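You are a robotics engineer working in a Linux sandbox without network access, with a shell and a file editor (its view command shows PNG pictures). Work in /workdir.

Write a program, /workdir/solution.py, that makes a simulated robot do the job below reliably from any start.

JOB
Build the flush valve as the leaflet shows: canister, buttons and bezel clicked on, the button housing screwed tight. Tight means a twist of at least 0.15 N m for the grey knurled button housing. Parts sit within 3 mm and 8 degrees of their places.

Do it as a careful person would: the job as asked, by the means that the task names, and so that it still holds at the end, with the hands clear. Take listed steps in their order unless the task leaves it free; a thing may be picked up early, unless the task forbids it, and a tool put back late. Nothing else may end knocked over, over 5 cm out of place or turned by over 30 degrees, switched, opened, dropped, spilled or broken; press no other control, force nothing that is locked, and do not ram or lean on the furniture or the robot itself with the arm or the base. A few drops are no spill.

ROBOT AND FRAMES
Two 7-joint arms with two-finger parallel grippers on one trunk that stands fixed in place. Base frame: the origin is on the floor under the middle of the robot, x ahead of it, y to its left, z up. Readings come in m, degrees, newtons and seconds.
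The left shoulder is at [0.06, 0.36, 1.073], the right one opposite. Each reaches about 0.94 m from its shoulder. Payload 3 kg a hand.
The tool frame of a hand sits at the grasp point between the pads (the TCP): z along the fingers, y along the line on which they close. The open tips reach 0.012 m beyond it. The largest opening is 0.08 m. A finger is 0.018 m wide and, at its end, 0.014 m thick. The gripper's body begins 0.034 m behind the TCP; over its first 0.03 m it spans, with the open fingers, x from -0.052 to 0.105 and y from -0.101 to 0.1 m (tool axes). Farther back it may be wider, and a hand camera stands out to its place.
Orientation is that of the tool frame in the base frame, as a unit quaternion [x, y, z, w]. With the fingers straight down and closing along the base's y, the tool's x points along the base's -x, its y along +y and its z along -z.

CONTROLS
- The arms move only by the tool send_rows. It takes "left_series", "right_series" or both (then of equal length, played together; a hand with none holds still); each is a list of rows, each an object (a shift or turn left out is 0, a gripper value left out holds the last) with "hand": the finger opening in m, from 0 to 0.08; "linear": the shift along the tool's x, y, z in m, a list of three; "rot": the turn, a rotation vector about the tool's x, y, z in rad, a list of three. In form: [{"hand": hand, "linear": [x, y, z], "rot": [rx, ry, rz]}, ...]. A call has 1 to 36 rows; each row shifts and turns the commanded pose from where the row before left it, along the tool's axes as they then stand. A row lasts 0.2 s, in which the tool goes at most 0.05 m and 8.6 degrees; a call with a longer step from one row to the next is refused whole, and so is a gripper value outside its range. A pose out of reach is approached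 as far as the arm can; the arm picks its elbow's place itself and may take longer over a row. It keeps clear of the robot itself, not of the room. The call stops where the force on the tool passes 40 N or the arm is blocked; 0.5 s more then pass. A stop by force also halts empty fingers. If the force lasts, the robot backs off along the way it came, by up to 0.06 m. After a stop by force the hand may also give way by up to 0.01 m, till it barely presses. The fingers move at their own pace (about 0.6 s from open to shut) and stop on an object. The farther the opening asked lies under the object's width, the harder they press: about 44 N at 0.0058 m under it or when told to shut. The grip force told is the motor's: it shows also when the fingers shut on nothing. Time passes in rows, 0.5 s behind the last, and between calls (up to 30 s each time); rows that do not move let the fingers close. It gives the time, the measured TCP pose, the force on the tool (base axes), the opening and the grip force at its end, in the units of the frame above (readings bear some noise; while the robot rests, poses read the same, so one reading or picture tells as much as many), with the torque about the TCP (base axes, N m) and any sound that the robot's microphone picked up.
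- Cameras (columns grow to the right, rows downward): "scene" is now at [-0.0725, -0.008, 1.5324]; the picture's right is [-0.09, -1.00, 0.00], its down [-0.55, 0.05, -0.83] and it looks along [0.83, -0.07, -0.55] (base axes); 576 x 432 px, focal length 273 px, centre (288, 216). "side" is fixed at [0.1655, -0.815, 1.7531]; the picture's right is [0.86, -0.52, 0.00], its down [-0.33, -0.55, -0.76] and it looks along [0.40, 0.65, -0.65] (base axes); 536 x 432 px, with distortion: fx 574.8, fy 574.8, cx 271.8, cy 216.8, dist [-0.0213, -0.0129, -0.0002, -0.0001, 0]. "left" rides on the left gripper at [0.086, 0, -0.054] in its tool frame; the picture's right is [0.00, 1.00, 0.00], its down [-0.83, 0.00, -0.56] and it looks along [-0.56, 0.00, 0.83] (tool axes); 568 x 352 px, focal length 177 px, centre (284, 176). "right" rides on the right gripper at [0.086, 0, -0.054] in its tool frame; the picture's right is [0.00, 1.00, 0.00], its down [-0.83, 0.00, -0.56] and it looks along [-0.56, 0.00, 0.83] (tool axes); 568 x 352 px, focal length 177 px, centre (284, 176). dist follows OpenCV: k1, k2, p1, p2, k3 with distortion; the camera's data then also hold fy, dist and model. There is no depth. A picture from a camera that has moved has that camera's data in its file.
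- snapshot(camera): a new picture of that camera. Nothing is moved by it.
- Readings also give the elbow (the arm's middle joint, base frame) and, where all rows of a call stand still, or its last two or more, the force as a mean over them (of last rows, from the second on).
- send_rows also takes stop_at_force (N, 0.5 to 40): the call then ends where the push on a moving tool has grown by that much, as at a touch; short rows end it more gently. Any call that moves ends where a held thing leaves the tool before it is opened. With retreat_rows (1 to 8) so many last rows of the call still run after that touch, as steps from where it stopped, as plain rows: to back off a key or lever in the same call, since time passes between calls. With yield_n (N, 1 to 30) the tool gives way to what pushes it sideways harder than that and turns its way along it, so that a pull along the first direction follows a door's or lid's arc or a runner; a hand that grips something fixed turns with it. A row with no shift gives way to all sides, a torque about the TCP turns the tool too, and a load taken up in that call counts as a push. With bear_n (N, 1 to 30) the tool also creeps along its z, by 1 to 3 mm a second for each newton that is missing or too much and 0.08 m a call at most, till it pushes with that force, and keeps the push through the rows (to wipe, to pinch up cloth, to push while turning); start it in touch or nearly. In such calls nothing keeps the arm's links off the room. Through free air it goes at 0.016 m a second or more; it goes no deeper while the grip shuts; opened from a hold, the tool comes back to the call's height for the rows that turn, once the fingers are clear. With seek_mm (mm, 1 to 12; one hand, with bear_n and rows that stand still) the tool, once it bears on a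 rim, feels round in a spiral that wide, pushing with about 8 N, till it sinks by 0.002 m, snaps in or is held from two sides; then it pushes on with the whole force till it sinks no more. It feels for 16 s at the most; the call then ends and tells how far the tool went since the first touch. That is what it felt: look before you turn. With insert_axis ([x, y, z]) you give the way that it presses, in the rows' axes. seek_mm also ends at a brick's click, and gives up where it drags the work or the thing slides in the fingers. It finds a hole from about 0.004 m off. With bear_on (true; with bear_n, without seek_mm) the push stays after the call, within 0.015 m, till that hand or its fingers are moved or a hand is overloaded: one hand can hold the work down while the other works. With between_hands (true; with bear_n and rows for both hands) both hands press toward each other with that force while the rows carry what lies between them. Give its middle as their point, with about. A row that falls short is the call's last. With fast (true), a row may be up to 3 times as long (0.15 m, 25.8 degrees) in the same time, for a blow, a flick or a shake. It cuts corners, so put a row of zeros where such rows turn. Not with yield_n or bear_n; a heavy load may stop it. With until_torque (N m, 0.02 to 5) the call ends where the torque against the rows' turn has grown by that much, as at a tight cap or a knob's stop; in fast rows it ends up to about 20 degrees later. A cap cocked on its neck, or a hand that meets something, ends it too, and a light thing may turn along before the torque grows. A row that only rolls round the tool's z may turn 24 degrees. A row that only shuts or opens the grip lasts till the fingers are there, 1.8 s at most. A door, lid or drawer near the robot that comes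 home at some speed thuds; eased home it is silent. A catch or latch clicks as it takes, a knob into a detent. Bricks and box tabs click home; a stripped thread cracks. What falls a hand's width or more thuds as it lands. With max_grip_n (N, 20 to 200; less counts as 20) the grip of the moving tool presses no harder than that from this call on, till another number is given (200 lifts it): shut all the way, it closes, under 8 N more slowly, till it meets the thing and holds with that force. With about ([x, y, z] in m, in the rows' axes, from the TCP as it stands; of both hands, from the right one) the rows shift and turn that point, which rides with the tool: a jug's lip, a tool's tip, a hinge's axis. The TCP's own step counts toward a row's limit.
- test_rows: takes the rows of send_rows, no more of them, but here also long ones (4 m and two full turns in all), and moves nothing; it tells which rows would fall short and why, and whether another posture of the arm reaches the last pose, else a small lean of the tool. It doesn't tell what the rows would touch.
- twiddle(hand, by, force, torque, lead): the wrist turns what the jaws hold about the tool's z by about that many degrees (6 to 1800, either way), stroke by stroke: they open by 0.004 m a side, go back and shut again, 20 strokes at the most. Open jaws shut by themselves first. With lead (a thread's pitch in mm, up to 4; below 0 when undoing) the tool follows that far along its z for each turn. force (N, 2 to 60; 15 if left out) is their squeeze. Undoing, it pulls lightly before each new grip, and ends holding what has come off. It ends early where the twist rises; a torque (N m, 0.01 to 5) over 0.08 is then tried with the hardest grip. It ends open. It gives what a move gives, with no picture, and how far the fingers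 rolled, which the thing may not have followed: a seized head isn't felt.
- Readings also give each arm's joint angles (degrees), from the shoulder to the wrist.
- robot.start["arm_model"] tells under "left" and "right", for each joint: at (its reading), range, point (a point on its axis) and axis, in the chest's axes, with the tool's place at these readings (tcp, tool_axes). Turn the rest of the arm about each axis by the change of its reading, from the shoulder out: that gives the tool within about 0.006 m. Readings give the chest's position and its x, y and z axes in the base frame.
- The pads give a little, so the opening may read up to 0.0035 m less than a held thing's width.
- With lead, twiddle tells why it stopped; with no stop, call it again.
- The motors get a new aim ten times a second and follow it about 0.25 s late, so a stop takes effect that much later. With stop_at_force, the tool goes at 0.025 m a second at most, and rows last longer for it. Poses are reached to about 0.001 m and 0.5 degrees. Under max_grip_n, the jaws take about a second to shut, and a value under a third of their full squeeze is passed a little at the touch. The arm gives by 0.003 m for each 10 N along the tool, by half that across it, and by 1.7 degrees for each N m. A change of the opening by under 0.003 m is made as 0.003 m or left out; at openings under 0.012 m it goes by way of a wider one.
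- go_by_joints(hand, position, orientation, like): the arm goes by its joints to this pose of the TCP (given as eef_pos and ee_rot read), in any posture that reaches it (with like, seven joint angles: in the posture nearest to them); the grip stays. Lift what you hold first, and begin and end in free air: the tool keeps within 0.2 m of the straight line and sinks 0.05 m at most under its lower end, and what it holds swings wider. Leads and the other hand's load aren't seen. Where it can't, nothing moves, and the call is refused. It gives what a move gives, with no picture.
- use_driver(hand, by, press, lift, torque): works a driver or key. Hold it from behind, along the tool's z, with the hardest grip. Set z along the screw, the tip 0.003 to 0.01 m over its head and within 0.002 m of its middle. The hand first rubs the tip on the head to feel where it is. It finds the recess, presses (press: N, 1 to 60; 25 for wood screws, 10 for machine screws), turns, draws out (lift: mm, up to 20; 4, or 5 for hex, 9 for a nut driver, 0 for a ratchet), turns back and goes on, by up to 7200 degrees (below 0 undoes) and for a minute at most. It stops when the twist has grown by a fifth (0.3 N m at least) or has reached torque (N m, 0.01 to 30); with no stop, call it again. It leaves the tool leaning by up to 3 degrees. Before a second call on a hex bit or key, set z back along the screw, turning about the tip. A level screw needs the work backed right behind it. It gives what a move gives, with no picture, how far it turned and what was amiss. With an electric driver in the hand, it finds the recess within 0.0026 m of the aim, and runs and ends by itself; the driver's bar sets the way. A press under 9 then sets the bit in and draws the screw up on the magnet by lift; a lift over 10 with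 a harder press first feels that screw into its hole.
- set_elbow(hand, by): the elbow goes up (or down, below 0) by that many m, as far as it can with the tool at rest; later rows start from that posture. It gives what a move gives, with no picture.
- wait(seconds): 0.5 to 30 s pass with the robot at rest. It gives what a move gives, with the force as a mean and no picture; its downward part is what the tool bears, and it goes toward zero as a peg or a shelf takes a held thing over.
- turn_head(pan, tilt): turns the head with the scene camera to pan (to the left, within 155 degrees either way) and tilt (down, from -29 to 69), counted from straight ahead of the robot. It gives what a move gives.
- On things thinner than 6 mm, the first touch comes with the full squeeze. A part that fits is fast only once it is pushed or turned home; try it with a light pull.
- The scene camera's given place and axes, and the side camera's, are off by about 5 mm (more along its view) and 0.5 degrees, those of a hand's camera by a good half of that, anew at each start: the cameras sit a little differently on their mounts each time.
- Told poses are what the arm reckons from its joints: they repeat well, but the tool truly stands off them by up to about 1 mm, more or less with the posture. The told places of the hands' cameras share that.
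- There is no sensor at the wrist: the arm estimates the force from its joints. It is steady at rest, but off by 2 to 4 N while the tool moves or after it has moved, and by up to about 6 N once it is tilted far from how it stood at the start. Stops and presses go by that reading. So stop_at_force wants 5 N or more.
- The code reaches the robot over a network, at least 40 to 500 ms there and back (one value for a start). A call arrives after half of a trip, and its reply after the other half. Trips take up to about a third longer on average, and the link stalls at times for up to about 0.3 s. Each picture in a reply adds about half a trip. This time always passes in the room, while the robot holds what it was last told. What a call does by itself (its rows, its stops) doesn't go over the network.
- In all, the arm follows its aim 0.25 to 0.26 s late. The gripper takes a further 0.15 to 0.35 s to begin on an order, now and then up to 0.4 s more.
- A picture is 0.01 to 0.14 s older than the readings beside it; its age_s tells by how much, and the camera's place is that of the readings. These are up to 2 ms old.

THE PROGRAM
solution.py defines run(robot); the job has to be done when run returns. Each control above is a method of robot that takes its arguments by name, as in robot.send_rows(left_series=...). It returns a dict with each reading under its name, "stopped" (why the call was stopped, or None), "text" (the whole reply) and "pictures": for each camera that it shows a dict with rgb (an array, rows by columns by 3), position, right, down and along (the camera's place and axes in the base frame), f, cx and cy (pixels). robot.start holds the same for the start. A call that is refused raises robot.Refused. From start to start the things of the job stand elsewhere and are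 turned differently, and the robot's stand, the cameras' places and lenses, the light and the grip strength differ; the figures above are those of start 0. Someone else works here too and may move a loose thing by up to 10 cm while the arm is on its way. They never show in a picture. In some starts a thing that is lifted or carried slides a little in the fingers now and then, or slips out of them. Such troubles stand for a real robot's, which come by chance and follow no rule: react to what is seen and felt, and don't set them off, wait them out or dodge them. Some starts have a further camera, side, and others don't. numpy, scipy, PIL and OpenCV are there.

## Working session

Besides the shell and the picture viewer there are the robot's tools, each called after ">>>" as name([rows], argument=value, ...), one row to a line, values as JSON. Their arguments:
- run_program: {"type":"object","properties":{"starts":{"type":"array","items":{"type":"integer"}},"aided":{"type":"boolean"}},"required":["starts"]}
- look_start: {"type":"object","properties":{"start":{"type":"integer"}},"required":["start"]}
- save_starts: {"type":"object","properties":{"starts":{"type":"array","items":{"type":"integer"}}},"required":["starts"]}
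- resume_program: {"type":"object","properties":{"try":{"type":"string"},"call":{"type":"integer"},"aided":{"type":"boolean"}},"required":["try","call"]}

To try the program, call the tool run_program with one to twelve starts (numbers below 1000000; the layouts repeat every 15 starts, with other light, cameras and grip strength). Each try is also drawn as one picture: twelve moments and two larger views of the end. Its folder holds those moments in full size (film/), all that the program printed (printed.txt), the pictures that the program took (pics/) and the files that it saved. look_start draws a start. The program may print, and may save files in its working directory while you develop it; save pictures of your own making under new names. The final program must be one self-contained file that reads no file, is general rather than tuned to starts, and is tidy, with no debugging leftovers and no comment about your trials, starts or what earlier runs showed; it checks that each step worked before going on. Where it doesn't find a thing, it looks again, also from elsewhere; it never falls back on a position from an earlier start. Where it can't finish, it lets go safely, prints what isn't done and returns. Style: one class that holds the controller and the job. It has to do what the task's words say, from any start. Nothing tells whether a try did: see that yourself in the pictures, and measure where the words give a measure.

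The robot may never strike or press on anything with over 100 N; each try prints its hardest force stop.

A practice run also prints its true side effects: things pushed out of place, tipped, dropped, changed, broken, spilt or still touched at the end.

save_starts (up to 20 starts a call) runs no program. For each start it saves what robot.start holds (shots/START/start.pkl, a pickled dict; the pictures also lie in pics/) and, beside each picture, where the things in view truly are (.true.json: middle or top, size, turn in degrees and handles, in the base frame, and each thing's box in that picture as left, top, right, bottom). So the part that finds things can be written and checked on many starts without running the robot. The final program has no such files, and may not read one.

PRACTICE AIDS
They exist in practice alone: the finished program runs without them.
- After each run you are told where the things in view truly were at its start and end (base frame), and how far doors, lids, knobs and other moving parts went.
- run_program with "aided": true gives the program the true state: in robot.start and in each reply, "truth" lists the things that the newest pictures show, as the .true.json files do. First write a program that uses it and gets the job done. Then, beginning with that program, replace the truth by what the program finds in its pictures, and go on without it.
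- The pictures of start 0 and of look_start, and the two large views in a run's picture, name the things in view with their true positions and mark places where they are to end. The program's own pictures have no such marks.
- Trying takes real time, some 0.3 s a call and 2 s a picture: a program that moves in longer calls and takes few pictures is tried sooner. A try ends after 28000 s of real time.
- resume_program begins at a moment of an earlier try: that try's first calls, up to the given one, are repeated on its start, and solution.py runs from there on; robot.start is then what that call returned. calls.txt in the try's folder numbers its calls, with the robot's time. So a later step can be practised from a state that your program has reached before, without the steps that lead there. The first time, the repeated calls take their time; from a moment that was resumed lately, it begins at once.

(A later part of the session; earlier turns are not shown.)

>>> run_program(starts=[158,160,164,167,168,169,170,171,172,173,174,175], aided=true)

```text
start 158: the program ran to its end; ended at 2307 s after 738 calls; force stops 0; side effects: none; picture: runs/033_start158/film.png
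truly, at the start (base frame, m): valve seat middle [0.786, 0.011, 0.782], turned -90.0 degrees; red seal washer middle [0.833, -0.121, 0.761], turned -82.0 degrees; black piston tube middle [0.826, 0.123, 0.792], turned -75.0 degrees; yellow float middle [0.732, 0.141, 0.756], turned -80.0 degrees; steel weight ring middle [0.636, 0.081, 0.745], turned -59.0 degrees; white overflow pipe middle [0.852, -0.26, 0.81], turned -82.0 degrees; orange pipe brace middle [0.701, 0.323, 0.745], turned -94.0 degrees; blue push rod middle [0.841, -0.176, 0.763], turned -82.0 degrees; green push rod middle [0.846, -0.215, 0.763], turned -82.0 degrees; blue valve canister middle [0.843, 0.285, 0.796], turned -61.0 degrees; grey knurled button housing middle [0.595, 0.261, 0.76], turned -60.0 degrees; large flush button middle [0.733, -0.141, 0.749], turned -56.0 degrees; small flush button middle [0.69, -0.274, 0.749], turned -84.0 degrees; chrome button bezel middle [0.626, -0.174, 0.756], turned -118.0 degrees; valve parts board middle [0.843, -0.191, 0.755], turned -82.0 degrees
truly, at the end (base frame, m): valve seat middle [0.722, -0.015, 0.782], turned -90.0 degrees; black piston tube middle [0.722, 0.0, 0.834], turned -85.0 degrees; yellow float middle [0.722, 0.0, 0.802], turned -60.0 degrees; white overflow pipe middle [0.722, -0.058, 0.824], turned -3.0 degrees; orange pipe brace middle [0.722, -0.029, 0.866], turned 89.0 degrees; blue push rod middle [0.841, -0.176, 0.763], turned -82.0 degrees; blue valve canister middle [0.722, 0.0, 0.832], turned -82.0 degrees; grey knurled button housing middle [0.595, 0.261, 0.76], turned -60.0 degrees; large flush button middle [0.733, -0.141, 0.749], turned -56.0 degrees; small flush button middle [0.69, -0.274, 0.749], turned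 -84.0 degrees; chrome button bezel middle [0.626, -0.174, 0.756], turned -118.0 degrees
brace: the brace has not ended in its place
brace: the brace is not to be found
brace: the brace is not to be found
brace: the brace is not to be found
brace: the brace is not to be found
brace: the brace is not to be found
brace: the brace is not to be found
brace: the brace is not to be found
giving up on the brace
Not done: brace, housing, green rod, blue rod, small button, large button, bezel.
done 2307.2 1 0

start 160: the program ran to its end; ended at 944 s after 495 calls; force stops 1, the hardest at 40 N; side effects: none; picture: runs/033_start160/film.png
truly, at the start (base frame, m): valve seat middle [0.785, 0.014, 0.782], turned -58.0 degrees; red seal washer middle [0.789, -0.131, 0.761], turned -74.0 degrees; black piston tube middle [0.819, 0.166, 0.792], turned -77.0 degrees; yellow float middle [0.73, 0.159, 0.756], turned -91.0 degrees; steel weight ring middle [0.668, 0.068, 0.745], turned -126.0 degrees; white overflow pipe middle [0.826, -0.265, 0.81], turned -74.0 degrees; orange pipe brace middle [0.728, 0.339, 0.745], turned -107.0 degrees; blue push rod middle [0.803, -0.184, 0.763], turned -74.0 degrees; green push rod middle [0.814, -0.222, 0.763], turned -74.0 degrees; blue valve canister middle [0.818, 0.287, 0.796], turned -74.0 degrees; grey knurled button housing middle [0.637, 0.238, 0.76], turned -73.0 degrees; large flush button middle [0.719, -0.151, 0.749], turned -97.0 degrees; small flush button middle [0.619, -0.188, 0.749], turned -114.0 degrees; chrome button bezel middle [0.701, -0.307, 0.756], turned -90.0 degrees; valve parts board middle [0.807, -0.198, 0.755], turned -74.0 degrees
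truly, at the end (base frame, m): valve seat middle [0.699, -0.027, 0.782], turned -49.0 degrees; red seal washer middle [0.69, -0.016, 0.779], turned -25.0 degrees; black piston tube middle [0.69, -0.016, 0.834], turned -56.0 degrees; yellow float middle [0.69, -0.016, 0.802], turned -131.0 degrees; steel weight ring middle [0.69, -0.017, 0.823], turned -85.0 degrees; white overflow pipe middle [0.728, -0.06, 0.824], turned -123.0 degrees; orange pipe brace middle [0.709, -0.037, 0.866], turned -47.0 degrees; blue push rod middle [0.684, -0.009, 0.91], turned -95.0 degrees; green push rod middle [0.698, -0.027, 0.91], turned -55.0 degrees; blue valve canister middle [0.69, -0.016, 0.832], turned -96.0 degrees; grey knurled button housing middle [0.69, -0.016, 0.891], turned -51.0 degrees; large flush button middle [0.684, -0.009, 0.925], turned 162.0 degrees; small flush button middle [0.698, -0.027, 0.925], turned -175.0 degrees; chrome button bezel middle [0.69, -0.016, 0.912], turned -52.0 degrees; valve parts board middle [0.807, -0.198, 0.755], turned -74.0 degrees
washer: the seat has been moved
ring: the ring is not where it was
ring: the ring is not where it was
The flush valve is built.
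done 944.4 5 1

start 164: the program ran to its end; ended at 972 s after 523 calls; force stops 0; side effects: none; picture: runs/033_start164/film.png
truly, at the start (base frame, m): valve seat middle [0.74, -0.047, 0.782], turned -101.0 degrees; red seal washer middle [0.799, -0.198, 0.761], turned -75.0 degrees; black piston tube middle [0.887, 0.116, 0.792], turned -83.0 degrees; yellow float middle [0.787, 0.071, 0.756], turned -73.0 degrees; steel weight ring middle [0.676, 0.08, 0.745], turned -92.0 degrees; white overflow pipe middle [0.835, -0.333, 0.81], turned -75.0 degrees; orange pipe brace middle [0.743, 0.352, 0.745], turned -93.0 degrees; blue push rod middle [0.813, -0.251, 0.763], turned -75.0 degrees; green push rod middle [0.823, -0.29, 0.763], turned -75.0 degrees; blue valve canister middle [0.856, 0.264, 0.796], turned -72.0 degrees; grey knurled button housing middle [0.587, 0.25, 0.76], turned -106.0 degrees; large flush button middle [0.593, -0.117, 0.749], turned -105.0 degrees; small flush button middle [0.714, -0.264, 0.749], turned -58.0 degrees; chrome button bezel middle [0.639, -0.26, 0.756], turned -114.0 degrees; valve parts board middle [0.817, -0.266, 0.755], turned -75.0 degrees
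truly, at the end (base frame, m): valve seat middle [0.712, -0.035, 0.782], turned -98.0 degrees; red seal washer middle [0.715, -0.02, 0.779], turned -34.0 degrees; black piston tube middle [0.714, -0.02, 0.834], turned -102.0 degrees; yellow float middle [0.714, -0.02, 0.802], turned -111.0 degrees; steel weight ring middle [0.715, -0.021, 0.823], turned -69.0 degrees; white overflow pipe middle [0.707, -0.078, 0.824], turned 5.0 degrees; orange pipe brace middle [0.711, -0.048, 0.866], turned 84.0 degrees; blue push rod middle [0.716, -0.01, 0.91], turned -42.0 degrees; green push rod middle [0.713, -0.032, 0.91], turned -63.0 degrees; blue valve canister middle [0.715, -0.019, 0.832], turned -90.0 degrees; grey knurled button housing middle [0.715, -0.019, 0.891], turned -98.0 degrees; large flush button middle [0.593, -0.117, 0.749], turned -105.0 degrees; small flush button middle [0.734, -0.025, 0.919], turned -83.0 degrees; chrome button bezel middle [0.639, -0.26, 0.756], turned -114.0 degrees; valve parts board middle [0.817, -0.266, 0.755], turned -75.0 degrees
small button: the left arm stopped: it fell short
small button: the left arm stopped: it fell short
small button: the left arm stopped: it fell short
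small button: the left arm stopped: it fell short
small button: the left arm stopped: it fell short
small button: the left arm stopped: it fell short
giving up on the small button
Not done: small button, large button, bezel.
done 972.1 3 2

start 167: the program ran to its end; ended at 866 s after 473 calls; force stops 0; side effects: none; picture: runs/033_start167/film.png
truly, at the start (base frame, m): valve seat middle [0.709, 0.003, 0.782], turned -82.0 degrees; red seal washer middle [0.849, -0.187, 0.761], turned -89.0 degrees; black piston tube middle [0.823, 0.183, 0.792], turned -109.0 degrees; yellow float middle [0.595, 0.073, 0.756], turned -108.0 degrees; steel weight ring middle [0.653, 0.14, 0.745], turned -94.0 degrees; white overflow pipe middle [0.852, -0.327, 0.81], turned -89.0 degrees; orange pipe brace middle [0.747, 0.302, 0.745], turned -68.0 degrees; blue push rod middle [0.85, -0.242, 0.763], turned -89.0 degrees; green push rod middle [0.851, -0.282, 0.763], turned -89.0 degrees; blue valve canister middle [0.911, 0.174, 0.796], turned -87.0 degrees; grey knurled button housing middle [0.61, 0.32, 0.76], turned -66.0 degrees; large flush button middle [0.778, -0.101, 0.749], turned -61.0 degrees; small flush button middle [0.776, -0.205, 0.749], turned -83.0 degrees; chrome button bezel middle [0.611, -0.249, 0.756], turned -95.0 degrees; valve parts board middle [0.85, -0.257, 0.755], turned -89.0 degrees
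truly, at the end (base frame, m): valve seat middle [0.708, 0.002, 0.782], turned -82.0 degrees; black piston tube middle [0.706, 0.017, 0.834], turned -121.0 degrees; yellow float middle [0.706, 0.017, 0.802], turned -110.0 degrees; white overflow pipe middle [0.715, -0.041, 0.824], turned 8.0 degrees; orange pipe brace middle [0.709, -0.011, 0.866], turned -83.0 degrees; blue valve canister middle [0.706, 0.017, 0.832], turned -101.0 degrees; grey knurled button housing middle [0.706, 0.017, 0.891], turned -83.0 degrees; large flush button middle [0.705, 0.027, 0.925], turned -118.0 degrees; small flush button middle [0.707, 0.004, 0.925], turned -17.0 degrees; chrome button bezel middle [0.706, 0.017, 0.912], turned -83.0 degrees; valve parts board middle [0.85, -0.257, 0.755], turned -89.0 degrees
The flush valve is built.
done 865.5 4 0

start 168: the program ran to its end; ended at 946 s after 462 calls; force stops 0; side effects: none; picture: runs/033_start168/film.png
truly, at the start (base frame, m): valve seat middle [0.72, -0.008, 0.782], turned -77.0 degrees; red seal washer middle [0.861, -0.191, 0.761], turned -93.0 degrees; black piston tube middle [0.827, 0.12, 0.792], turned -91.0 degrees; yellow float middle [0.733, 0.151, 0.756], turned -83.0 degrees; steel weight ring middle [0.648, 0.143, 0.745], turned -105.0 degrees; white overflow pipe middle [0.855, -0.33, 0.81], turned -93.0 degrees; orange pipe brace middle [0.669, 0.301, 0.745], turned -85.0 degrees; blue push rod middle [0.859, -0.246, 0.763], turned -93.0 degrees; green push rod middle [0.857, -0.286, 0.763], turned -93.0 degrees; blue valve canister middle [0.853, 0.26, 0.796], turned -74.0 degrees; grey knurled button housing middle [0.596, 0.283, 0.76], turned -94.0 degrees; large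 flush button middle [0.786, -0.112, 0.749], turned -113.0 degrees; small flush button middle [0.784, -0.24, 0.749], turned -113.0 degrees; chrome button bezel middle [0.63, -0.139, 0.756], turned -53.0 degrees; valve parts board middle [0.858, -0.261, 0.755], turned -93.0 degrees
truly, at the end (base frame, m): valve seat middle [0.72, -0.008, 0.782], turned -79.0 degrees; red seal washer middle [0.718, 0.007, 0.779], turned -70.0 degrees; black piston tube middle [0.718, 0.006, 0.834], turned -100.0 degrees; yellow float middle [0.717, 0.007, 0.802], turned -101.0 degrees; steel weight ring middle [0.718, 0.006, 0.823], turned -113.0 degrees; white overflow pipe middle [0.729, -0.05, 0.824], turned 11.0 degrees; orange pipe brace middle [0.723, -0.022, 0.866], turned -79.0 degrees; blue push rod middle [0.716, 0.016, 0.91], turned -51.0 degrees; green push rod middle [0.719, -0.006, 0.91], turned -69.0 degrees; blue valve canister middle [0.718, 0.007, 0.832], turned -96.0 degrees; grey knurled button housing middle [0.718, 0.007, 0.891], turned -83.0 degrees; large flush button middle [0.717, 0.016, 0.925], turned -176.0 degrees; small flush button middle [0.719, -0.006, 0.925], turned -26.0 degrees; chrome button bezel middle [0.718, 0.007, 0.912], turned -82.0 degrees; valve parts board middle [0.858, -0.261, 0.755], turned -93.0 degrees
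The flush valve is built.
done 945.4 5 1

start 169: the program ran to its end; ended at 899 s after 479 calls; force stops 0; side effects: none; picture: runs/033_start169/film.png
truly, at the start (base frame, m): valve seat middle [0.721, -0.014, 0.782], turned -102.0 degrees; red seal washer middle [0.837, -0.17, 0.761], turned -82.0 degrees; black piston tube middle [0.836, 0.088, 0.792], turned -70.0 degrees; yellow float middle [0.706, 0.166, 0.756], turned -118.0 degrees; steel weight ring middle [0.601, 0.076, 0.745], turned -98.0 degrees; white overflow pipe middle [0.857, -0.309, 0.81], turned -82.0 degrees; orange pipe brace middle [0.722, 0.295, 0.745], turned -85.0 degrees; blue push rod middle [0.845, -0.224, 0.763], turned -82.0 degrees; green push rod middle [0.851, -0.264, 0.763], turned -82.0 degrees; blue valve canister middle [0.823, 0.274, 0.796], turned -73.0 degrees; grey knurled button housing middle [0.616, 0.282, 0.76], turned -108.0 degrees; large flush button middle [0.586, -0.122, 0.749], turned -54.0 degrees; small flush button middle [0.815, -0.107, 0.749], turned -57.0 degrees; chrome button bezel middle [0.614, -0.26, 0.756], turned -110.0 degrees
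truly, at the end (base frame, m): valve seat middle [0.721, -0.01, 0.782], turned -100.0 degrees; red seal washer middle [0.723, 0.004, 0.779], turned -81.0 degrees; black piston tube middle [0.724, 0.004, 0.834], turned -79.0 degrees; yellow float middle [0.724, 0.004, 0.802], turned -138.0 degrees; steel weight ring middle [0.724, 0.004, 0.823], turned -98.0 degrees; white overflow pipe middle [0.714, -0.053, 0.824], turned -5.0 degrees; orange pipe brace middle [0.718, -0.024, 0.866], turned -99.0 degrees; blue push rod middle [0.725, 0.014, 0.91], turned -49.0 degrees; blue valve canister middle [0.723, 0.005, 0.832], turned -97.0 degrees; grey knurled button housing middle [0.723, 0.005, 0.891], turned -104.0 degrees; large flush button middle [0.725, 0.014, 0.925], turned -78.0 degrees; small flush button middle [0.719, -0.008, 0.925], turned -121.0 degrees; chrome button bezel middle [0.723, 0.005, 0.912], turned -105.0 degrees; valve parts board middle [0.847, -0.239, 0.755], turned -82.0 degrees
The flush valve is built.
done 899.1 5 1

start 170: the program ran to its end; ended at 1012 s after 516 calls; force stops 0; side effects: none; picture: runs/033_start170/film.png
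truly, at the start (base frame, m): valve seat middle [0.751, 0.03, 0.782], turned -125.0 degrees; red seal washer middle [0.837, -0.105, 0.761], turned -103.0 degrees; black piston tube middle [0.857, 0.207, 0.792], turned -86.0 degrees; yellow float middle [0.748, 0.169, 0.756], turned -82.0 degrees; steel weight ring middle [0.621, 0.128, 0.745], turned -101.0 degrees; white overflow pipe middle [0.805, -0.241, 0.81], turned -103.0 degrees; orange pipe brace middle [0.762, 0.34, 0.745], turned -63.0 degrees; blue push rod middle [0.824, -0.159, 0.763], turned -103.0 degrees; green push rod middle [0.815, -0.198, 0.763], turned -103.0 degrees; blue valve canister middle [0.932, 0.164, 0.796], turned -99.0 degrees; grey knurled button housing middle [0.612, 0.246, 0.76], turned -63.0 degrees; large flush button middle [0.623, -0.056, 0.749], turned -108.0 degrees; small flush button middle [0.735, -0.13, 0.749], turned -75.0 degrees; chrome button bezel middle [0.576, -0.127, 0.756], turned -91.0 degrees; valve parts board middle [0.821, -0.173, 0.755], turned -103.0 degrees
truly, at the end (base frame, m): valve seat middle [0.733, -0.013, 0.782], turned -125.0 degrees; red seal washer middle [0.741, -0.001, 0.779], turned -37.0 degrees; black piston tube middle [0.741, -0.001, 0.834], turned -100.0 degrees; yellow float middle [0.741, -0.001, 0.802], turned -98.0 degrees; steel weight ring middle [0.742, -0.001, 0.823], turned -135.0 degrees; white overflow pipe middle [0.709, -0.049, 0.824], turned -63.0 degrees; orange pipe brace middle [0.726, -0.024, 0.866], turned 57.0 degrees; blue push rod middle [0.747, 0.007, 0.91], turned -91.0 degrees; green push rod middle [0.734, -0.012, 0.91], turned -90.0 degrees; blue valve canister middle [0.742, -0.001, 0.832], turned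 -113.0 degrees; grey knurled button housing middle [0.742, -0.001, 0.891], turned -124.0 degrees; large flush button middle [0.747, 0.007, 0.925], turned -82.0 degrees; small flush button middle [0.734, -0.012, 0.925], turned -153.0 degrees; chrome button bezel middle [0.742, -0.001, 0.912], turned -123.0 degrees; valve parts board middle [0.821, -0.173, 0.755], turned -103.0 degrees
washer: the seat has been moved
blue rod: the blue rod slipped out of the fingers
The flush valve is built.
done 1011.5 5 1

start 171: the program ran to its end; ended at 564 s after 278 calls; force stops 0; side effects: none; picture: runs/033_start171/film.png
truly, at the start (base frame, m): valve seat middle [0.777, 0.001, 0.782], turned -110.0 degrees; red seal washer middle [0.848, -0.248, 0.761], turned -111.0 degrees; black piston tube middle [0.861, 0.143, 0.792], turned -81.0 degrees; yellow float middle [0.703, 0.192, 0.756], turned -88.0 degrees; steel weight ring middle [0.578, 0.107, 0.745], turned -74.0 degrees; white overflow pipe middle [0.798, -0.379, 0.81], turned -111.0 degrees; orange pipe brace middle [0.788, 0.297, 0.745], turned -90.0 degrees; blue push rod middle [0.828, -0.3, 0.763], turned -111.0 degrees; green push rod middle [0.814, -0.337, 0.763], turned -111.0 degrees; blue valve canister middle [0.872, 0.253, 0.796], turned -99.0 degrees; grey knurled button housing middle [0.636, 0.256, 0.76], turned -90.0 degrees; large flush button middle [0.734, -0.11, 0.749], turned -93.0 degrees; small flush button middle [0.718, -0.217, 0.749], turned -91.0 degrees; chrome button bezel middle [0.6, -0.133, 0.756], turned -107.0 degrees; valve parts board middle [0.823, -0.314, 0.755], turned -111.0 degrees
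truly, at the end (base frame, m): valve seat middle [0.74, 0.007, 0.782], turned -109.0 degrees; red seal washer middle [0.745, 0.021, 0.779], turned -89.0 degrees; black piston tube middle [0.745, 0.021, 0.834], turned -121.0 degrees; yellow float middle [0.745, 0.021, 0.802], turned -108.0 degrees; steel weight ring middle [0.745, 0.022, 0.823], turned -74.0 degrees; white overflow pipe middle [0.726, -0.033, 0.824], turned -40.0 degrees; orange pipe brace middle [0.859, 0.282, 0.745], turned -91.0 degrees; blue push rod middle [0.828, -0.3, 0.763], turned -111.0 degrees; blue valve canister middle [0.745, 0.021, 0.832], turned -119.0 degrees; grey knurled button housing middle [0.636, 0.256, 0.76], turned -90.0 degrees; large flush button middle [0.734, -0.11, 0.749], turned -93.0 degrees; small flush button middle [0.718, -0.217, 0.749], turned -91.0 degrees; chrome button bezel middle [0.6, -0.133, 0.756], turned -107.0 degrees; valve parts board middle [0.823, -0.314, 0.755], turned -111.0 degrees
brace: the brace is not where it was
brace: no arm can take the brace where it is
brace: no arm can take the brace where it is
brace: no arm can take the brace where it is
brace: no arm can take the brace where it is
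brace: no arm can take the brace where it is
brace: no arm can take the brace where it is
brace: no arm can take the brace where it is
giving up on the brace
Not done: brace, housing, green rod, blue rod, small button, large button, bezel.
done 564.4 1 0

start 172: the program ran to its end; ended at 997 s after 501 calls; force stops 0; side effects: none; picture: runs/033_start172/film.png
truly, at the start (base frame, m): valve seat middle [0.785, -0.039, 0.782], turned -95.0 degrees; red seal washer middle [0.833, -0.24, 0.761], turned -115.0 degrees; black piston tube middle [0.871, 0.073, 0.792], turned -84.0 degrees; yellow float middle [0.66, 0.067, 0.756], turned -69.0 degrees; steel weight ring middle [0.577, 0.099, 0.745], turned -63.0 degrees; white overflow pipe middle [0.774, -0.367, 0.81], turned -115.0 degrees; orange pipe brace middle [0.767, 0.316, 0.745], turned -82.0 degrees; blue push rod middle [0.81, -0.29, 0.763], turned -115.0 degrees; green push rod middle [0.793, -0.326, 0.763], turned -115.0 degrees; blue valve canister middle [0.917, 0.17, 0.796], turned -79.0 degrees; grey knurled button housing middle [0.596, 0.233, 0.76], turned -90.0 degrees; large flush button middle [0.638, -0.074, 0.749], turned -76.0 degrees; small flush button middle [0.783, -0.169, 0.749], turned -83.0 degrees; chrome button bezel middle [0.644, -0.154, 0.756], turned -50.0 degrees; valve parts board middle [0.804, -0.303, 0.755], turned -115.0 degrees
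truly, at the end (base frame, m): valve seat middle [0.75, -0.022, 0.782], turned -93.0 degrees; red seal washer middle [0.751, -0.006, 0.779], turned -93.0 degrees; black piston tube middle [0.751, -0.007, 0.834], turned -103.0 degrees; yellow float middle [0.75, -0.007, 0.802], turned -68.0 degrees; steel weight ring middle [0.751, -0.006, 0.823], turned -75.0 degrees; white overflow pipe middle [0.749, -0.065, 0.824], turned -28.0 degrees; orange pipe brace middle [0.749, -0.036, 0.866], turned -93.0 degrees; blue push rod middle [0.751, 0.003, 0.91], turned -78.0 degrees; green push rod middle [0.75, -0.02, 0.91], turned -89.0 degrees; blue valve canister middle [0.751, -0.006, 0.832], turned -90.0 degrees; grey knurled button housing middle [0.751, -0.006, 0.891], turned -93.0 degrees; large flush button middle [0.751, 0.003, 0.925], turned -49.0 degrees; small flush button middle [0.75, -0.02, 0.925], turned -96.0 degrees; chrome button bezel middle [0.751, -0.006, 0.912], turned -93.0 degrees; valve parts board middle [0.804, -0.303, 0.755], turned -115.0 degrees
The flush valve is built.
done 996.9 5 1

start 173: the program ran to its end; ended at 923 s after 490 calls; force stops 0; side effects: none; picture: runs/033_start173/film.png
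truly, at the start (base frame, m): valve seat middle [0.786, 0.011, 0.782], turned -90.0 degrees; red seal washer middle [0.833, -0.121, 0.761], turned -82.0 degrees; black piston tube middle [0.826, 0.123, 0.792], turned -75.0 degrees; yellow float middle [0.732, 0.141, 0.756], turned -80.0 degrees; steel weight ring middle [0.636, 0.081, 0.745], turned -59.0 degrees; white overflow pipe middle [0.852, -0.26, 0.81], turned -82.0 degrees; orange pipe brace middle [0.701, 0.323, 0.745], turned -94.0 degrees; blue push rod middle [0.841, -0.176, 0.763], turned -82.0 degrees; green push rod middle [0.846, -0.215, 0.763], turned -82.0 degrees; blue valve canister middle [0.843, 0.285, 0.796], turned -61.0 degrees; grey knurled button housing middle [0.595, 0.261, 0.76], turned -60.0 degrees; large flush button middle [0.733, -0.141, 0.749], turned -56.0 degrees; small flush button middle [0.69, -0.274, 0.749], turned -84.0 degrees; chrome button bezel middle [0.626, -0.174, 0.756], turned -118.0 degrees; valve parts board middle [0.843, -0.191, 0.755], turned -82.0 degrees
truly, at the end (base frame, m): valve seat middle [0.722, -0.013, 0.782], turned -90.0 degrees; black piston tube middle [0.722, 0.002, 0.834], turned -85.0 degrees; yellow float middle [0.722, 0.002, 0.802], turned -61.0 degrees; white overflow pipe middle [0.723, -0.056, 0.824], turned 0.0 degrees; orange pipe brace middle [0.722, -0.027, 0.866], turned 90.0 degrees; blue push rod middle [0.722, 0.012, 0.91], turned -52.0 degrees; green push rod middle [0.722, -0.011, 0.91], turned -61.0 degrees; blue valve canister middle [0.722, 0.002, 0.832], turned -81.0 degrees; grey knurled button housing middle [0.722, 0.002, 0.891], turned -90.0 degrees; large flush button middle [0.722, 0.012, 0.925], turned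 -86.0 degrees; chrome button bezel middle [0.722, 0.002, 0.912], turned -91.0 degrees
The flush valve is built.
done 923.2 4 0

start 174: the program ran to its end; ended at 1020 s after 581 calls; force stops 0; side effects: none; picture: runs/033_start174/film.png
truly, at the start (base frame, m): valve seat middle [0.757, -0.013, 0.782], turned -127.0 degrees; red seal washer middle [0.84, -0.189, 0.761], turned -57.0 degrees; black piston tube middle [0.84, 0.133, 0.792], turned -67.0 degrees; yellow float middle [0.75, 0.149, 0.756], turned -76.0 degrees; steel weight ring middle [0.654, 0.12, 0.745], turned -124.0 degrees; white overflow pipe middle [0.915, -0.307, 0.81], turned -57.0 degrees; orange pipe brace middle [0.688, 0.266, 0.745], turned -55.0 degrees; blue push rod middle [0.869, -0.235, 0.763], turned -57.0 degrees; green push rod middle [0.891, -0.269, 0.763], turned -57.0 degrees; blue valve canister middle [0.813, 0.276, 0.796], turned -104.0 degrees; grey knurled button housing middle [0.571, 0.259, 0.76], turned -79.0 degrees; large flush button middle [0.627, -0.104, 0.749], turned -65.0 degrees; small flush button middle [0.724, -0.154, 0.749], turned -85.0 degrees; chrome button bezel middle [0.633, -0.206, 0.756], turned -111.0 degrees; valve parts board middle [0.877, -0.248, 0.755], turned -57.0 degrees
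truly, at the end (base frame, m): valve seat middle [0.718, -0.01, 0.782], turned -126.0 degrees; red seal washer middle [0.727, 0.002, 0.779], turned -35.0 degrees; black piston tube middle [0.727, 0.002, 0.834], turned -84.0 degrees; yellow float middle [0.727, 0.002, 0.802], turned -123.0 degrees; steel weight ring middle [0.726, 0.002, 0.823], turned -131.0 degrees; white overflow pipe middle [0.693, -0.045, 0.824], turned -24.0 degrees; orange pipe brace middle [0.712, -0.022, 0.866], turned 55.0 degrees; blue push rod middle [0.732, 0.01, 0.91], turned -39.0 degrees; green push rod middle [0.72, -0.009, 0.91], turned -44.0 degrees; blue valve canister middle [0.727, 0.002, 0.832], turned -129.0 degrees; grey knurled button housing middle [0.727, 0.002, 0.891], turned -122.0 degrees; large flush button middle [0.732, 0.01, 0.925], turned -58.0 degrees; small flush button middle [0.72, -0.009, 0.925], turned -117.0 degrees; chrome button bezel middle [0.727, 0.002, 0.912], turned -125.0 degrees
giving up on the bezel
Not done: bezel.
done 1020.2 5 2

start 175: the program ran to its end; ended at 1131 s after 580 calls; force stops 0; side effects: none; picture: runs/033_start175/film.png
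truly, at the start (base frame, m): valve seat middle [0.785, 0.014, 0.782], turned -58.0 degrees; red seal washer middle [0.789, -0.131, 0.761], turned -74.0 degrees; black piston tube middle [0.819, 0.166, 0.792], turned -77.0 degrees; yellow float middle [0.73, 0.159, 0.756], turned -91.0 degrees; steel weight ring middle [0.668, 0.068, 0.745], turned -126.0 degrees; white overflow pipe middle [0.826, -0.265, 0.81], turned -74.0 degrees; orange pipe brace middle [0.728, 0.339, 0.745], turned -107.0 degrees; blue push rod middle [0.803, -0.184, 0.763], turned -74.0 degrees; green push rod middle [0.814, -0.222, 0.763], turned -74.0 degrees; blue valve canister middle [0.818, 0.287, 0.796], turned -74.0 degrees; grey knurled button housing middle [0.637, 0.238, 0.76], turned -73.0 degrees; large flush button middle [0.719, -0.151, 0.749], turned -97.0 degrees; small flush button middle [0.619, -0.188, 0.749], turned -114.0 degrees; chrome button bezel middle [0.701, -0.307, 0.756], turned -90.0 degrees; valve parts board middle [0.807, -0.198, 0.755], turned -74.0 degrees
truly, at the end (base frame, m): valve seat middle [0.757, -0.009, 0.782], turned -58.0 degrees; white overflow pipe middle [0.78, -0.045, 0.824], turned -116.0 degrees; orange pipe brace middle [0.765, -0.021, 0.866], turned -56.0 degrees; blue valve canister middle [0.749, 0.003, 0.832], turned -97.0 degrees; grey knurled button housing middle [0.749, 0.003, 0.891], turned -61.0 degrees; large flush button middle [0.745, 0.012, 0.925], turned -28.0 degrees; small flush button middle [0.756, -0.008, 0.925], turned -104.0 degrees; chrome button bezel middle [0.749, 0.003, 0.912], turned -60.0 degrees; valve parts board middle [0.807, -0.198, 0.755], turned -74.0 degrees
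tube: the tube slipped out of the fingers
ring: the ring slipped out of the fingers
canister: the canister has been moved
giving up on the bezel
Not done: bezel.
done 1130.9 5 2
```

```bash
cd /workdir; python sm.py '033_start17[45]' | cut -c1-520; cat /tmp/t7.py
```

```text
## runs/033_start174
44/86s seat right [-40.   0.   0.] .73 g15.3
59/136s washer right p15 15 10 3 d9 .82 g45.6 .67 h.75 H.75 o v8.78 <moved washer [ 0. -1. -9.] yaw -1> .83 .23
85/178s tube left p15 15 0 -5 d0 .82 .84 g22.4 .84 .86 h.76 H.76 o v-0.37 .77
110/216s float left p0 0 40 5 d43 .71 g43.9 .84 .78 h.61 H.61 o v43.69 <moved float [  0.   1. -43.] yaw 0> .83 .69 .39 .29 .35 .33 .14
137/262s ring left p0 0 0 -0 d22 .69 g36.0 .77 .66 h.74 H.74 o v22.37 <moved ring [  0.   0. -21.] yaw 0> .78 .61 .27 .21
160/301s canister left p5 5 0 -5 d0 .88 g32.3 .81 .89 h.75 H.75 o v1.15 SNAP click28
185/346s pipe right p30 30 0 -10 d0 .82 .85 g28.9 .73 .74 h.91 H.91 o v-1.13 .61
210/387s brace left p0 0 -46 84 d0 .96 g43.9 .75 .76 h.58 H.66 o v1.14 <moved brace [ 0.  0. -5.] yaw 0> .70
238/433s housing left p0 0 50 32 d0 .91 g47.3 .70 .82 h.91 H.91 o v0.51 .72 g47.3 POP SNAP .71 g47.3 turned 743.1 <yaws tight | true S -128 H-C 6 B-S -7> .76 <yaws back, seen B-S 3.0 | true S -126 H-C 7 B-S 2>
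329/592s green rod right p30 30 0 5 d4 .68 .75 g8.5 .74 h.61 H.75 [ 1.53  0.16 -1.6 ] swing 4.1 X X X X X X X o v3.85 <moved green rod [-1. -1. -4.] yaw -3> .69
382/682s blue rod right p20 20 0 1 d3 .85 g11.9 .70 h.50 H.87 o v3.6 .68
406/719s small button right p0 0 -60 -17 d0 .85 .82 g15.3 .77 h.29 H.73 X X SNAP o v0.81
436/769s large button left p0 0 70 67 d0 .84 .85 g22.8 .72 h.48 H.83 o v0.92 SNAP click14
465/822s bezel right p0 0 -10 14 d0 .95 g53.0 .78 h.79 H.87 o v0.44 SNAP, POP click18
491/869s poke bezel .70 click28
504/895s poke bezel .72 click31
514/910s poke bezel .75 click34
525/929s poke bezel .77 click37
535/945s poke bezel .75 click40
545/960s poke bezel .74 click43
556/978s poke bezel .78 click46
568/997s poke bezel .77 click49
## runs/033_start175
44/94s seat left [-30. -25.   0.] .80 g15.0
59/146s washer right p5 5 -20 29 d12 .78 g44.5 .75 h.64 H.64 o v12. <moved washer [  0.   0. -12.] yaw 0> .77 .29
84/192s tube left p5 5 -30 4 d0 .91 g21.7 <the tube slipped out of the fingers> .93 .83 .94 .19 .20 .21 .24 .23 .22 .26 .16 .37 .21 .26 <found tube [820.  167.2 740. ] yaw -2.8 tilt 0.0>
108/236s tube left p5 5 -30 -3 d0 .90 g21.7 .86 .91 h.72 H.72 o v-0.29 .77
134/282s float left p5 5 20 2 d43 .79 g44.3 .77 .72 h.74 H.74 o v43.54 <moved float [ -1.   1. -43.] yaw 0> .71 .50 .35 .26 .30 .33 .21
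159/330s ring left p5 5 0 4 d21 .72 g36.3 <the ring slipped out of the fingers> .89 .49 .32 .31 .20 .26 <found ring [681.4  76.5 740. ] yaw 0.0 tilt 0.0>
179/367s ring left p5 5 -10 -5 d21 .68 g36.3 .76 .65 h.73 H.73 o v22.29 <moved ring [  0.   0. -21.] yaw 0> .76 .38 .28 .26
205/419s canister left p10 10 0 4 d0 <moved canister [-47. -24.   0.] yaw -1> .13 .85 <the canister has been moved>
212/430s canister left p10 10 -0 2 d0 .84 g32.5 .76 .80 h.73 H.73 o v1.46 SNAP click28
237/477s pipe right p5 5 0 55 d0 .85 g28.7 .70 .73 h.81 H.81 o v-0.3 .93
263/522s brace left p10 10 -105 -30 d0 .97 .24 g44.1 .78 .83 h.69 H.69 o v0.43 <moved brace [ 0.  0. -4.] yaw 0> .53
288/570s housing left p5 5 -30 13 d0 .91 g47.1 .70 .81 h.91 H.91 o v0.35 .76 g47.1 .79 g47.3 POP SNAP .70 g47.1 turned 746.5 <yaws tight | true S -60 H-C 35 B-S -7> .59 <yaws back, seen B-S 1.4 | true S -58 H-C 35 B-S 2>
380/744s green rod right p5 5 0 -3 d2 .85 g8.7 .72 h.46 H.83 o v2.19 .86
408/799s blue rod right p5 5 0 -43 d2 .89 g11.6 .73 h.66 H.85 o v1.51 .97
430/840s small button left p10 10 0 -7 d0 .90 g15.4 .78 h.39 H.74 o v1.09 SNAP click14
456/892s large button right p5 5 -10 -68 d0 .86 g22.6 .69 h.78 H.78 o SNAP v0.
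480/936s bezel right p5 5 0 -8 d0 .98 g54.1 .69 h.25 H.80 [1.07 0.12 9.71] swing 0.4 o v0.34 SNAP, POP click18
504/984s poke bezel .62 click28
515/1008s poke bezel .72 click31
526/1029s poke bezel .77 click34
534/1043s poke bezel .76 click37
542/1058s poke bezel .76 click40
551/1075s poke bezel .74 click43
560/1092s poke bezel .76 click46
571/1113s poke bezel .77 click49
import pickle,re,glob
for d in sorted(glob.glob('runs/01[679]*')+glob.glob('runs/02[02]*')):
    try: D=pickle.load(open(d+'/trace.pkl','rb'))
    except Exception: continue
    T=[x for x in D['trace'] if x[1]!='fit']; out=[]; pend=None
    def desc(x):
        n,c,kw,t,tr=x; h='left' if 'left_series' in kw else 'right'
        g=lambda k:(re.search(h+k+r': (.*)',t) or [0,''])[1]
        k='bear%g'%kw['bear_n'] if 'bear_n' in kw else 'stop%.0f'%kw['stop_at_force'] if 'stop_at_force' in kw else 'rows%s'%kw.get(h+'_series')
        return '%d %s F%s w%s'%(n,k,g('_contact_force').replace(' ',''),g('_gripper_width')[2:])
    for x in T:
        hd=(re.search('heard: (.*)',x[3]) or [0,''])[1]
        for s in hd.split(', '):
            if s=='pop': pend=x; out.append('\n   POP '+desc(x))
            elif s=='snap' and pend is not None: out.append(' -> SNAP '+desc(x)); pend=None
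    if out: print(d[5:],''.join(out))
```

```bash
cd /workdir && for s in 160 164 168 169 170 172 174 175; do echo == $s; grep -n -B3 -A1 "pop" runs/033_start$s/log.txt | cut -c1-210; done
```

```text
== 160
192-[284 552s] entry False [ 0.2  -0.27  3.68] 0.06 [0.3, 1.3, 1.0] 47.300000000000004
193-[285 553s] down  [-0.09  0.08  0.48] 0.20 [-1.5, 1.4, 5.7] 47.300000000000004
194-[285 553s] == checkpoint screw
195:[286 557s]   >>  {'heard': 'pop'}
196-[286 557s] twist 100 [ 0.6 -0.6 -1. ] roll -98 turned 100 [-1.2, 0.4, 6.9] [0.06, 0.13, 0.13]
== 164
170-[284 552s] truth housing [714. -22. 876.] yaw 103.0 tilt 0.0; canister [714. -22. 776.] yaw -93.0 tilt 0.0; seat [713.9 -22.3 740. ] yaw -101.0 tilt 0.0;
171-[285 556s] twist 100 [ 0.1 -0.6 -1.1] roll 1 turned 269 [-0.4, 0.8, 9.4] [0.43, -0.02, -0.05]
172-[286 560s] twist 100 [ 0.1 -0.2 -0.7] roll -99 turned 369 [-2.0, 0.7, 8.3] [-0.02, -0.09, -0.1]
173:[287 564s]   >>  {'heard': 'pop'}
174-[287 564s] twist 91 [ 0.3  0.  -1. ] roll -190 turned 460 [1.3, 0.2, 7.7] [-0.06, 0.01, -0.11]
--
267-[430 808s]    settle [ 0.06 -0.41 -0.5 ]
268-[431 810s]    settle [0.06 0.03 0.11]
269-[432 812s] entry False [1.57 0.83 9.95] 0.21 [-3.3, -1.1, 11.2] 15.5
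270:[433 814s]   >> stopped in row 5 (right hand): the force on the tool changed by as muc {'heard': 'pop'}
271-[433 814s] down  [1.62 0.96 5.65] 0.18 [-0.3, 1.0, 0.6] 15.5
== 168
153-[242 517s] entry False [0.23 0.01 3.35] 0.18 [-0.9, -0.6, -1.2] 47.199999999999996
154-[243 518s] down  [-0.27 -0.19  0.45] 0.18 [-2.4, -0.3, 3.3] 46.800000000000004
155-[243 518s] == checkpoint screw
156:[244 522s]   >>  {'heard': 'pop'}
157-[244 522s] twist 100 [ 0.9 -0.6 -1. ] roll -103 turned 100 [0.3, -0.6, 6.7] [-0.06, 0.14, -0.05]
== 169
180-[272 526s] grip 47.6 31.2 [-0.2, 2.7, 1.8]
181-[272 526s] truth housing [723.   2. 875.] yaw 22.0 tilt 0.0; canister [723.   2. 776.] yaw -96.0 tilt 0.0; seat [723.1   1.7 740. ] yaw -102.0 tilt 0.0;
182-[273 530s] twist 100 [ 0.3  0.9 -1.2] roll -1 turned 348 [-2.1, 2.0, 8.7] [-0.1, 0.14, 0.21]
183:[274 533s]   >>  {'heard': 'pop'}
184-[274 533s] twist 100 [ 1.  -0.5 -0.9] roll -101 turned 448 [2.1, 1.8, 8.5] [-0.27, 0.02, 0.05]
== 170
196-[320 648s]    settle [ 0.51 -0.03  0.  ]
197-[321 649s] grip 47.5 37.0 [0.8, -0.6, -1.8]
198-[321 649s] truth housing [741.  -1. 875.] yaw -42.0 tilt 0.0; canister [741.  -1. 776.] yaw -114.0 tilt 0.0; seat [740.6  -0.7 740. ] yaw -125.0 tilt 0.0;
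199:[322 654s]   >>  {'heard': 'pop'}
200-[322 654s] twist 100 [ 0.1  0.9 -1.3] roll -90 turned 390 [0.1, 0.1, 8.4] [0.18, 0.0, 0.03]
== 172
207-[324 666s]    settle [-0.27  0.15 -0.3 ]
208-[325 669s] grip 47.300000000000004 34.0 [-0.4, 1.4, 0.3]
209-[325 669s] truth housing [751.  -8. 875.] yaw -8.0 tilt 0.0; canister [751.  -8. 776.] yaw -89.0 tilt 0.0; seat [751.  -8. 740.] yaw -94.0 tilt 0.0;
210:[326 673s]   >>  {'heard': 'pop'}
211-[326 673s] twist 100 [ 0.3 -0.2 -1.1] roll -90 turned 390 [0.4, 2.5, 7.6] [-0.15, 0.1, 0.02]
== 174
160-[278 503s] grip 47.300000000000004 43.8 [-2.5, 0.4, 0.6]
161-[278 503s] truth housing [726.   1. 875.] yaw 24.0 tilt 0.0; canister [726.   1. 776.] yaw -131.0 tilt 0.0; seat [726.   1. 740.] yaw -127.0 tilt 0.0;
162-[279 507s] twist 100 [-0.2 -0.3 -0.9] roll -0 turned 322 [-1.4, 0.3, 8.1] [0.0, -0.1, -0.07]
163:[280 510s]   >>  {'heard': 'pop'}
164-[280 510s] twist 100 [-0.1 -0.3 -1.1] roll -100 turned 422 [-0.7, 0.0, 8.2] [0.01, 0.21, -0.16]
--
317-[486 858s]    settle [ 0.09 -0.23  0.04]
318-[487 860s] entry False [ 0.27 -0.2  31.64] 0.45 [0.4, 0.2, -0.7] 52.699999999999996
319-[488 864s] down  [ 0.43 -0.08  0.44] 0.25 [-1.1, -1.4, 5.9] 52.699999999999996
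320:[489 866s]   >> stopped in row 9 (right hand): the force on the tool changed by as muc {'heard': 'snap, pop'}
321-[489 866s] click 18 [-0.2, -0.8, 3.6]
== 175
209-[333 654s]    settle [0.12 0.22 0.54]
210-[334 656s] grip 47.300000000000004 41.8 [-1.1, -0.1, 2.8]
211-[334 656s] truth housing [749.   3. 875.] yaw 24.0 tilt 0.0; canister [749.   3. 776.] yaw -94.0 tilt 0.0; seat [749.3   2.9 740. ] yaw -59.0 tilt 0.0;
212:[335 660s]   >>  {'heard': 'pop'}
213-[335 660s] twist 100 [ 0.  -0.9 -1.2] roll 0 turned 390 [0.2, 0.0, 7.9] [-0.11, 0.31, 0.19]
--
321-[499 972s]    settle [-0.1   0.17 -0.06]
322-[500 975s] entry False [-0.2   0.27 31.84] 0.17 [0.9, 1.5, -0.8] 53.8
323-[501 978s] down  [0.11 0.03 0.34] 0.19 [-0.4, -1.5, 5.8] 53.8
324:[502 980s]   >> stopped in row 9 (right hand): the force on the tool changed by as muc {'heard': 'snap, pop'}
325-[502 980s] click 18 [-0.7, 0.4, 1.3]
```

```bash
cd /workdir && sed -i "s/glob.glob('runs\/01\[679\]\*')+glob.glob('runs\/02\[02\]\*')/glob.glob('runs\/0[123]*')/" /tmp/t7.py && python /tmp/t7.py | cut -c1-200; sed -n 312,345p runs/033_start174/log.txt | cut -c1-200; cat /tmp/t8.py
```

```text
011_start13 
   POP 255 bear10 F[-1.5,-1.5,7.8] w0475 -> SNAP 263 rows3 F[-3.2,-1.6,0.6] w0645
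017_start105 
   POP 251 bear8 F[0.6,-2.1,7.3] w0474 -> SNAP 254 rows3 F[0.0,-0.5,-0.8] w0605
   POP 270 bear8 F[1.7,-0.3,8.2] w0474 -> SNAP 273 rows3 F[0.2,-0.8,-0.6] w0603
   POP 438 stop18 F[-0.3,0.9,3.3] w0545
017_start111 
   POP 243 bear8 F[0.7,0.9,7.5] w0473 -> SNAP 247 rows3 F[0.9,1.6,-1.5] w0602
   POP 261 bear8 F[1.9,-0.2,8.7] w0473 -> SNAP 264 rows3 F[0.4,2.4,-0.6] w0605
017_start114 
   POP 260 bear8 F[1.6,-0.1,8.6] w0474 -> SNAP 264 rows3 F[1.8,0.6,-0.4] w0604
   POP 280 bear8 F[1.7,1.3,8.5] w0474 -> SNAP 282 rows3 F[0.0,0.0,0.3] w0604
   POP 310 rows3 F[2.9,-1.0,5.1] w0472 -> SNAP 312 rows3 F[1.5,0.8,1.2] w0602
017_start118 
   POP 229 bear8 F[0.6,0.0,6.9] w0473 -> SNAP 232 rows3 F[0.8,0.1,-0.8] w0602
   POP 246 bear8 F[-1.2,1.3,9.0] w0473 -> SNAP 249 rows3 F[0.0,0.7,-0.1] w0602
019_start120 
   POP 265 bear8 F[-0.8,-1.1,7.4] w0474 -> SNAP 269 rows3 F[0.8,-1.0,0.7] w0604
019_start122 
   POP 271 bear8 F[1.0,-2.1,7.8] w0474 -> SNAP 275 rows3 F[1.8,-0.8,-2.9] w0603
019_start123 
   POP 247 bear8 F[0.1,1.9,7.8] w0475 -> SNAP 249 rows3 F[0.3,1.5,-0.2] w0603
019_start124 
   POP 310 stop10 F[-1.4,0.7,5.5] w0473 -> SNAP 315 rows3 F[-0.2,-1.3,0.1] w0602
   POP 329 bear8 F[-2.2,0.7,8.0] w0473 -> SNAP 333 rows3 F[0.5,-0.8,0.4] w0602
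019_start126 
   POP 305 bear8 F[0.6,-0.7,7.8] w0473 -> SNAP 308 rows3 F[0.9,0.9,-0.9] w0603
019_start127 
   POP 293 bear8 F[-4.6,0.3,8.3] w0471 -> SNAP 297 rows3 F[-1.7,-2.7,0.5] w0601
019_start129 
   POP 264 bear8 F[-0.3,-0.8,7.5] w0475 -> SNAP 266 rows3 F[-0.2,-0.6,0.0] w0605
   POP 282 bear8 F[0.4,-0.5,9.1] w0473 -> SNAP 285 rows3 F[0.4,-1.6,1.2] w0605
022_start141 
   POP 314 bear8 F[0.7,2.7,7.6] w0475 -> SNAP 317 rows3 F[1.9,0.6,-1.3] w0605
   POP 635 stop14 F[-1.7,-0.5,-0.7] w0227 -> SNAP 636 stop21 F[-1.8,-0.3,-0.3] w0227
022_start142 
   POP 484 stop18 F[1.6,1.1,1.5] w0546 -> SNAP 485 stop25 F[2.1,-0.3,3.3] w0546
022_start145 
   POP 281 bear8 F[-0.4,1.6,7.7] w0477 -> SNAP 319 bear28 F[-0.7,1.5,26.6] w0474
022_start147 
   POP 497 stop18 F[2.4,-0.6,3.8] w0536
022_start148 
   POP 262 bear8 F[-0.1,0.9,7.1] w0473 -> SNAP 265 rows3 F[-1.4,1.8,-1.3] w0603
023_start148 
   POP 262 bear8 F[-0.1,0.2,7.6] w0473 -> SNAP 265 rows3 F[-0.7,0.9,-0.6] w0603
   POP 280 bear8 F[-0.4,0.3,8.2] w0473 -> SNAP 283 rows3 F[-0.2,0.3,-1.1] w0603
026_start148 
   POP 262 bear8 F[-0.1,0.2,7.6] w0473 -> SNAP 265 rows3 F[-0.7,0.9,-0.6] w0603
   POP 282 bear8 F[0.3,-1.4,7.8] w0473 -> SNAP 285 rows3 F[-0.7,1.4,-0.4] w0603
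029_start148 
   POP 262 bear8 F[-0.1,0.9,7.1] w0473 -> SNAP 265 rows3 F[-0.7,0.3,-1.0] w0603
030_start149 
   POP 294 bear8 F[-0.8,0.6,7.7] w0473 -> SNAP 296 rows3 F[1.2,1.2,1.1] w0602
030_start150 
   POP 329 bear8 F[0.3,0.0,7.9] w0473 -> SNAP 333 rows3 F[0.4,-0.3,-0.5] w0603
030_start152 
   POP 284 bear8 F[1.7,-0.7,8.0] w0473 -> SNAP 287 rows3 F[0.5,-2.1,0.2] w0603
030_start153 
   POP 334 bear8 F[1.0,-1.7,7.9] w0473 -> SNAP 337 rows3 F[0.9,-1.4,0.1] w0603
030_start154 
   POP 264 bear8 F[-0.7,0.9,7.1] w0474 -> SNAP 268 rows3 F[-0.4,-0.3,1.2] w0603
030_start155 
   POP 277 bear8 F[0.1,0.4,7.9] w0475 -> SNAP 281 rows3 F[1.2,-0.1,-0.1] w0605
030_start156 
   POP 263 bear8 F[0.1,0.2,6.5] w0473 -> SNAP 285 rows3 F[0.9,0.6,0.1] w0603
033_start160 
   POP 286 bear8 F[-1.2,0.4,6.9] w0473 -> SNAP 289 rows3 F[-1.4,-0.1,0.7] w0605
033_start164 
   POP 287 bear8 F[1.3,0.2,7.7] w0472 -> SNAP 289 rows3 F[0.3,0.6,0.9] w0605
   POP 433 stop11 F[-0.3,1.0,0.6] w0155 -> SNAP 434 rows3 F[-0.2,3.1,-0.6] w0155
033_start168 
   POP 244 bear8 F[0.3,-0.6,6.7] w0468 -> SNAP 247 rows3 F[-0.2,1.0,-0.7] w0601
033_start169 
   POP 274 bear8 F[2.1,1.8,8.5] w0476 -> SNAP 277 rows3 F[1.2,2.4,0.6] w0605
033_start170 
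   POP 322 bear8 F[0.1,0.1,8.4] w0475 -> SNAP 326 rows3 F[-0.5,-0.6,-1.0] w0605
033_start172 
   POP 326 bear8 F[0.4,2.5,7.6] w0473 -> SNAP 330 rows3 F[0.2,0.8,-0.7] w0602
033_start174 
   POP 280 bear8 F[-0.7,0.0,8.2] w0473 -> SNAP 283 rows3 F[-0.3,0.8,-0.3] w0602
   POP 489 stop18 F[-0.2,-0.8,3.6] w0527
033_start175 
   POP 335 bear8 F[0.2,0.0,7.9] w0473 -> SNAP 339 rows3 F[-0.1,0.1,-0.7] w0604
   POP 502 stop18 F[-0.7,0.4,1.3] w0538
[483 850s]     fit ['seat', 'washer', 'tube', 'float', 'ring', 'canister', 'pipe', 'brace', 'housing', 'green rod', 'blue rod', 'small button', 'large button']  3 d [ 0.81 -0.42 -0.89] r [ 0.    0.   
[483 850s]     fit ['bezel'] H 2 d [ 0.27  0.01 -1.15] r [ 0.23 -0.05  0.02] share 0.79
[483 850s] held 0.87 [ 0.55  0.05 -1.43] swing 0.2
[484 855s]    settle [-0.24  0.49 -0.35]
[485 856s]    settle [-0.11 -0.73  0.04]
[486 858s]    settle [ 0.09 -0.23  0.04]
[487 860s] entry False [ 0.27 -0.2  31.64] 0.45 [0.4, 0.2, -0.7] 52.699999999999996
[488 864s] down  [ 0.43 -0.08  0.44] 0.25 [-1.1, -1.4, 5.9] 52.699999999999996
[489 866s]   >> stopped in row 9 (right hand): the force on the tool changed by as muc {'heard': 'snap, pop'}
[489 866s] click 18 [-0.2, -0.8, 3.6]
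[491 869s] ===== poke bezel
[498 881s]     fit ['seat', 'washer', 'tube', 'float', 'ring', 'canister', 'pipe', 'brace', 'housing', 'green rod', 'blue rod', 'small button', 'large button', 'bezel']  3 d [-0.1   0.75  0.54] r [0. 
[499 884s]    settle [-0.28  0.88  0.16]
[500 886s]    settle [-0.28 -0.42 -0.84]
[501 888s]    settle [ 0.12 -0.22  0.46]
[502 890s]   >> stopped in row 8 (left hand): the force on the tool changed by as much 
[503 894s]   >> stopped in row 13 (left hand): the force on the tool changed by as muc 
[503 894s] click 28 [-0.3, -1.0, 2.8]
[504 895s] ===== poke bezel
[510 899s]     fit ['seat', 'washer', 'tube', 'float', 'ring', 'canister', 'pipe', 'brace', 'housing', 'green rod', 'blue rod', 'small button', 'large button', 'bezel']  3 d [-0.02 -0.07 -0.96] r [ 0.
[511 904s]    settle [ 0.13  0.07 -0.29]
[513 909s]   >> stopped in row 13 (left hand): the force on the tool changed by as muc 
[513 909s] click 31 [0.3, -0.9, 3.2]
[514 910s] ===== poke bezel
[520 915s]     fit ['seat', 'washer', 'tube', 'float', 'ring', 'canister', 'pipe', 'brace', 'housing', 'green rod', 'blue rod', 'small button', 'large button', 'bezel']  3 d [-0.11 -0.3  -0.4 ] r [ 0.
[521 919s]    settle [ 0.67 -0.23  0.27]
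[522 921s]    settle [-0.13  0.07  0.17]
[523 924s]   >> stopped in row 9 (left hand): the force on the tool changed by as much 
[524 927s]   >> stopped in row 14 (left hand): the force on the tool changed by as muc 
[524 927s] click 34 [-0.6, 1.4, 2.8]
[525 929s] ===== poke bezel
[531 933s]     fit ['seat', 'washer', 'tube', 'float', 'ring', 'canister', 'pipe', 'brace', 'housing', 'green rod', 'blue rod', 'small button', 'large button', 'bezel']  3 d [-0.12 -0.15 -0.05] r [ 0.
[532 937s]    settle [ 0.15 -0.19  0.15]
[533 940s]   >> stopped in row 9 (left hand): the force on the tool changed by as much 
import pickle,re,sys
D=pickle.load(open('runs/'+sys.argv[1]+'/trace.pkl','rb'))
for n,c,kw,t,tr in D['trace']:
    if int(sys.argv[2])<=n<=int(sys.argv[3]) and c!='fit':
        h='left' if 'left_series' in kw or kw.get('camera')=='left' else 'right'
        g=lambda k:(re.search(h+k+r': (.*)',t) or [0,''])[1].replace(' ','')
        print(n,c[:4],[float(v) if not isinstance(v,str) else v for v in kw.values()],g('_eef_pos'),g('_contact_force'),g('_gripper_width'),(re.search('heard: (.*)',t) or [0,''])[1],' '.join('%s %s,%s,%s y%g t%g;'%(x['name'].split()[0][:3]+x['name'].split()[-1][:3],*['%.0f'%(1000*v) for v in (*x['centre'][:2],x['foot_top_z'][0])],x['yaw'],x['tilt']) for x in tr or [] if any(k in x['name'] for k in sys.argv[4:])))
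```

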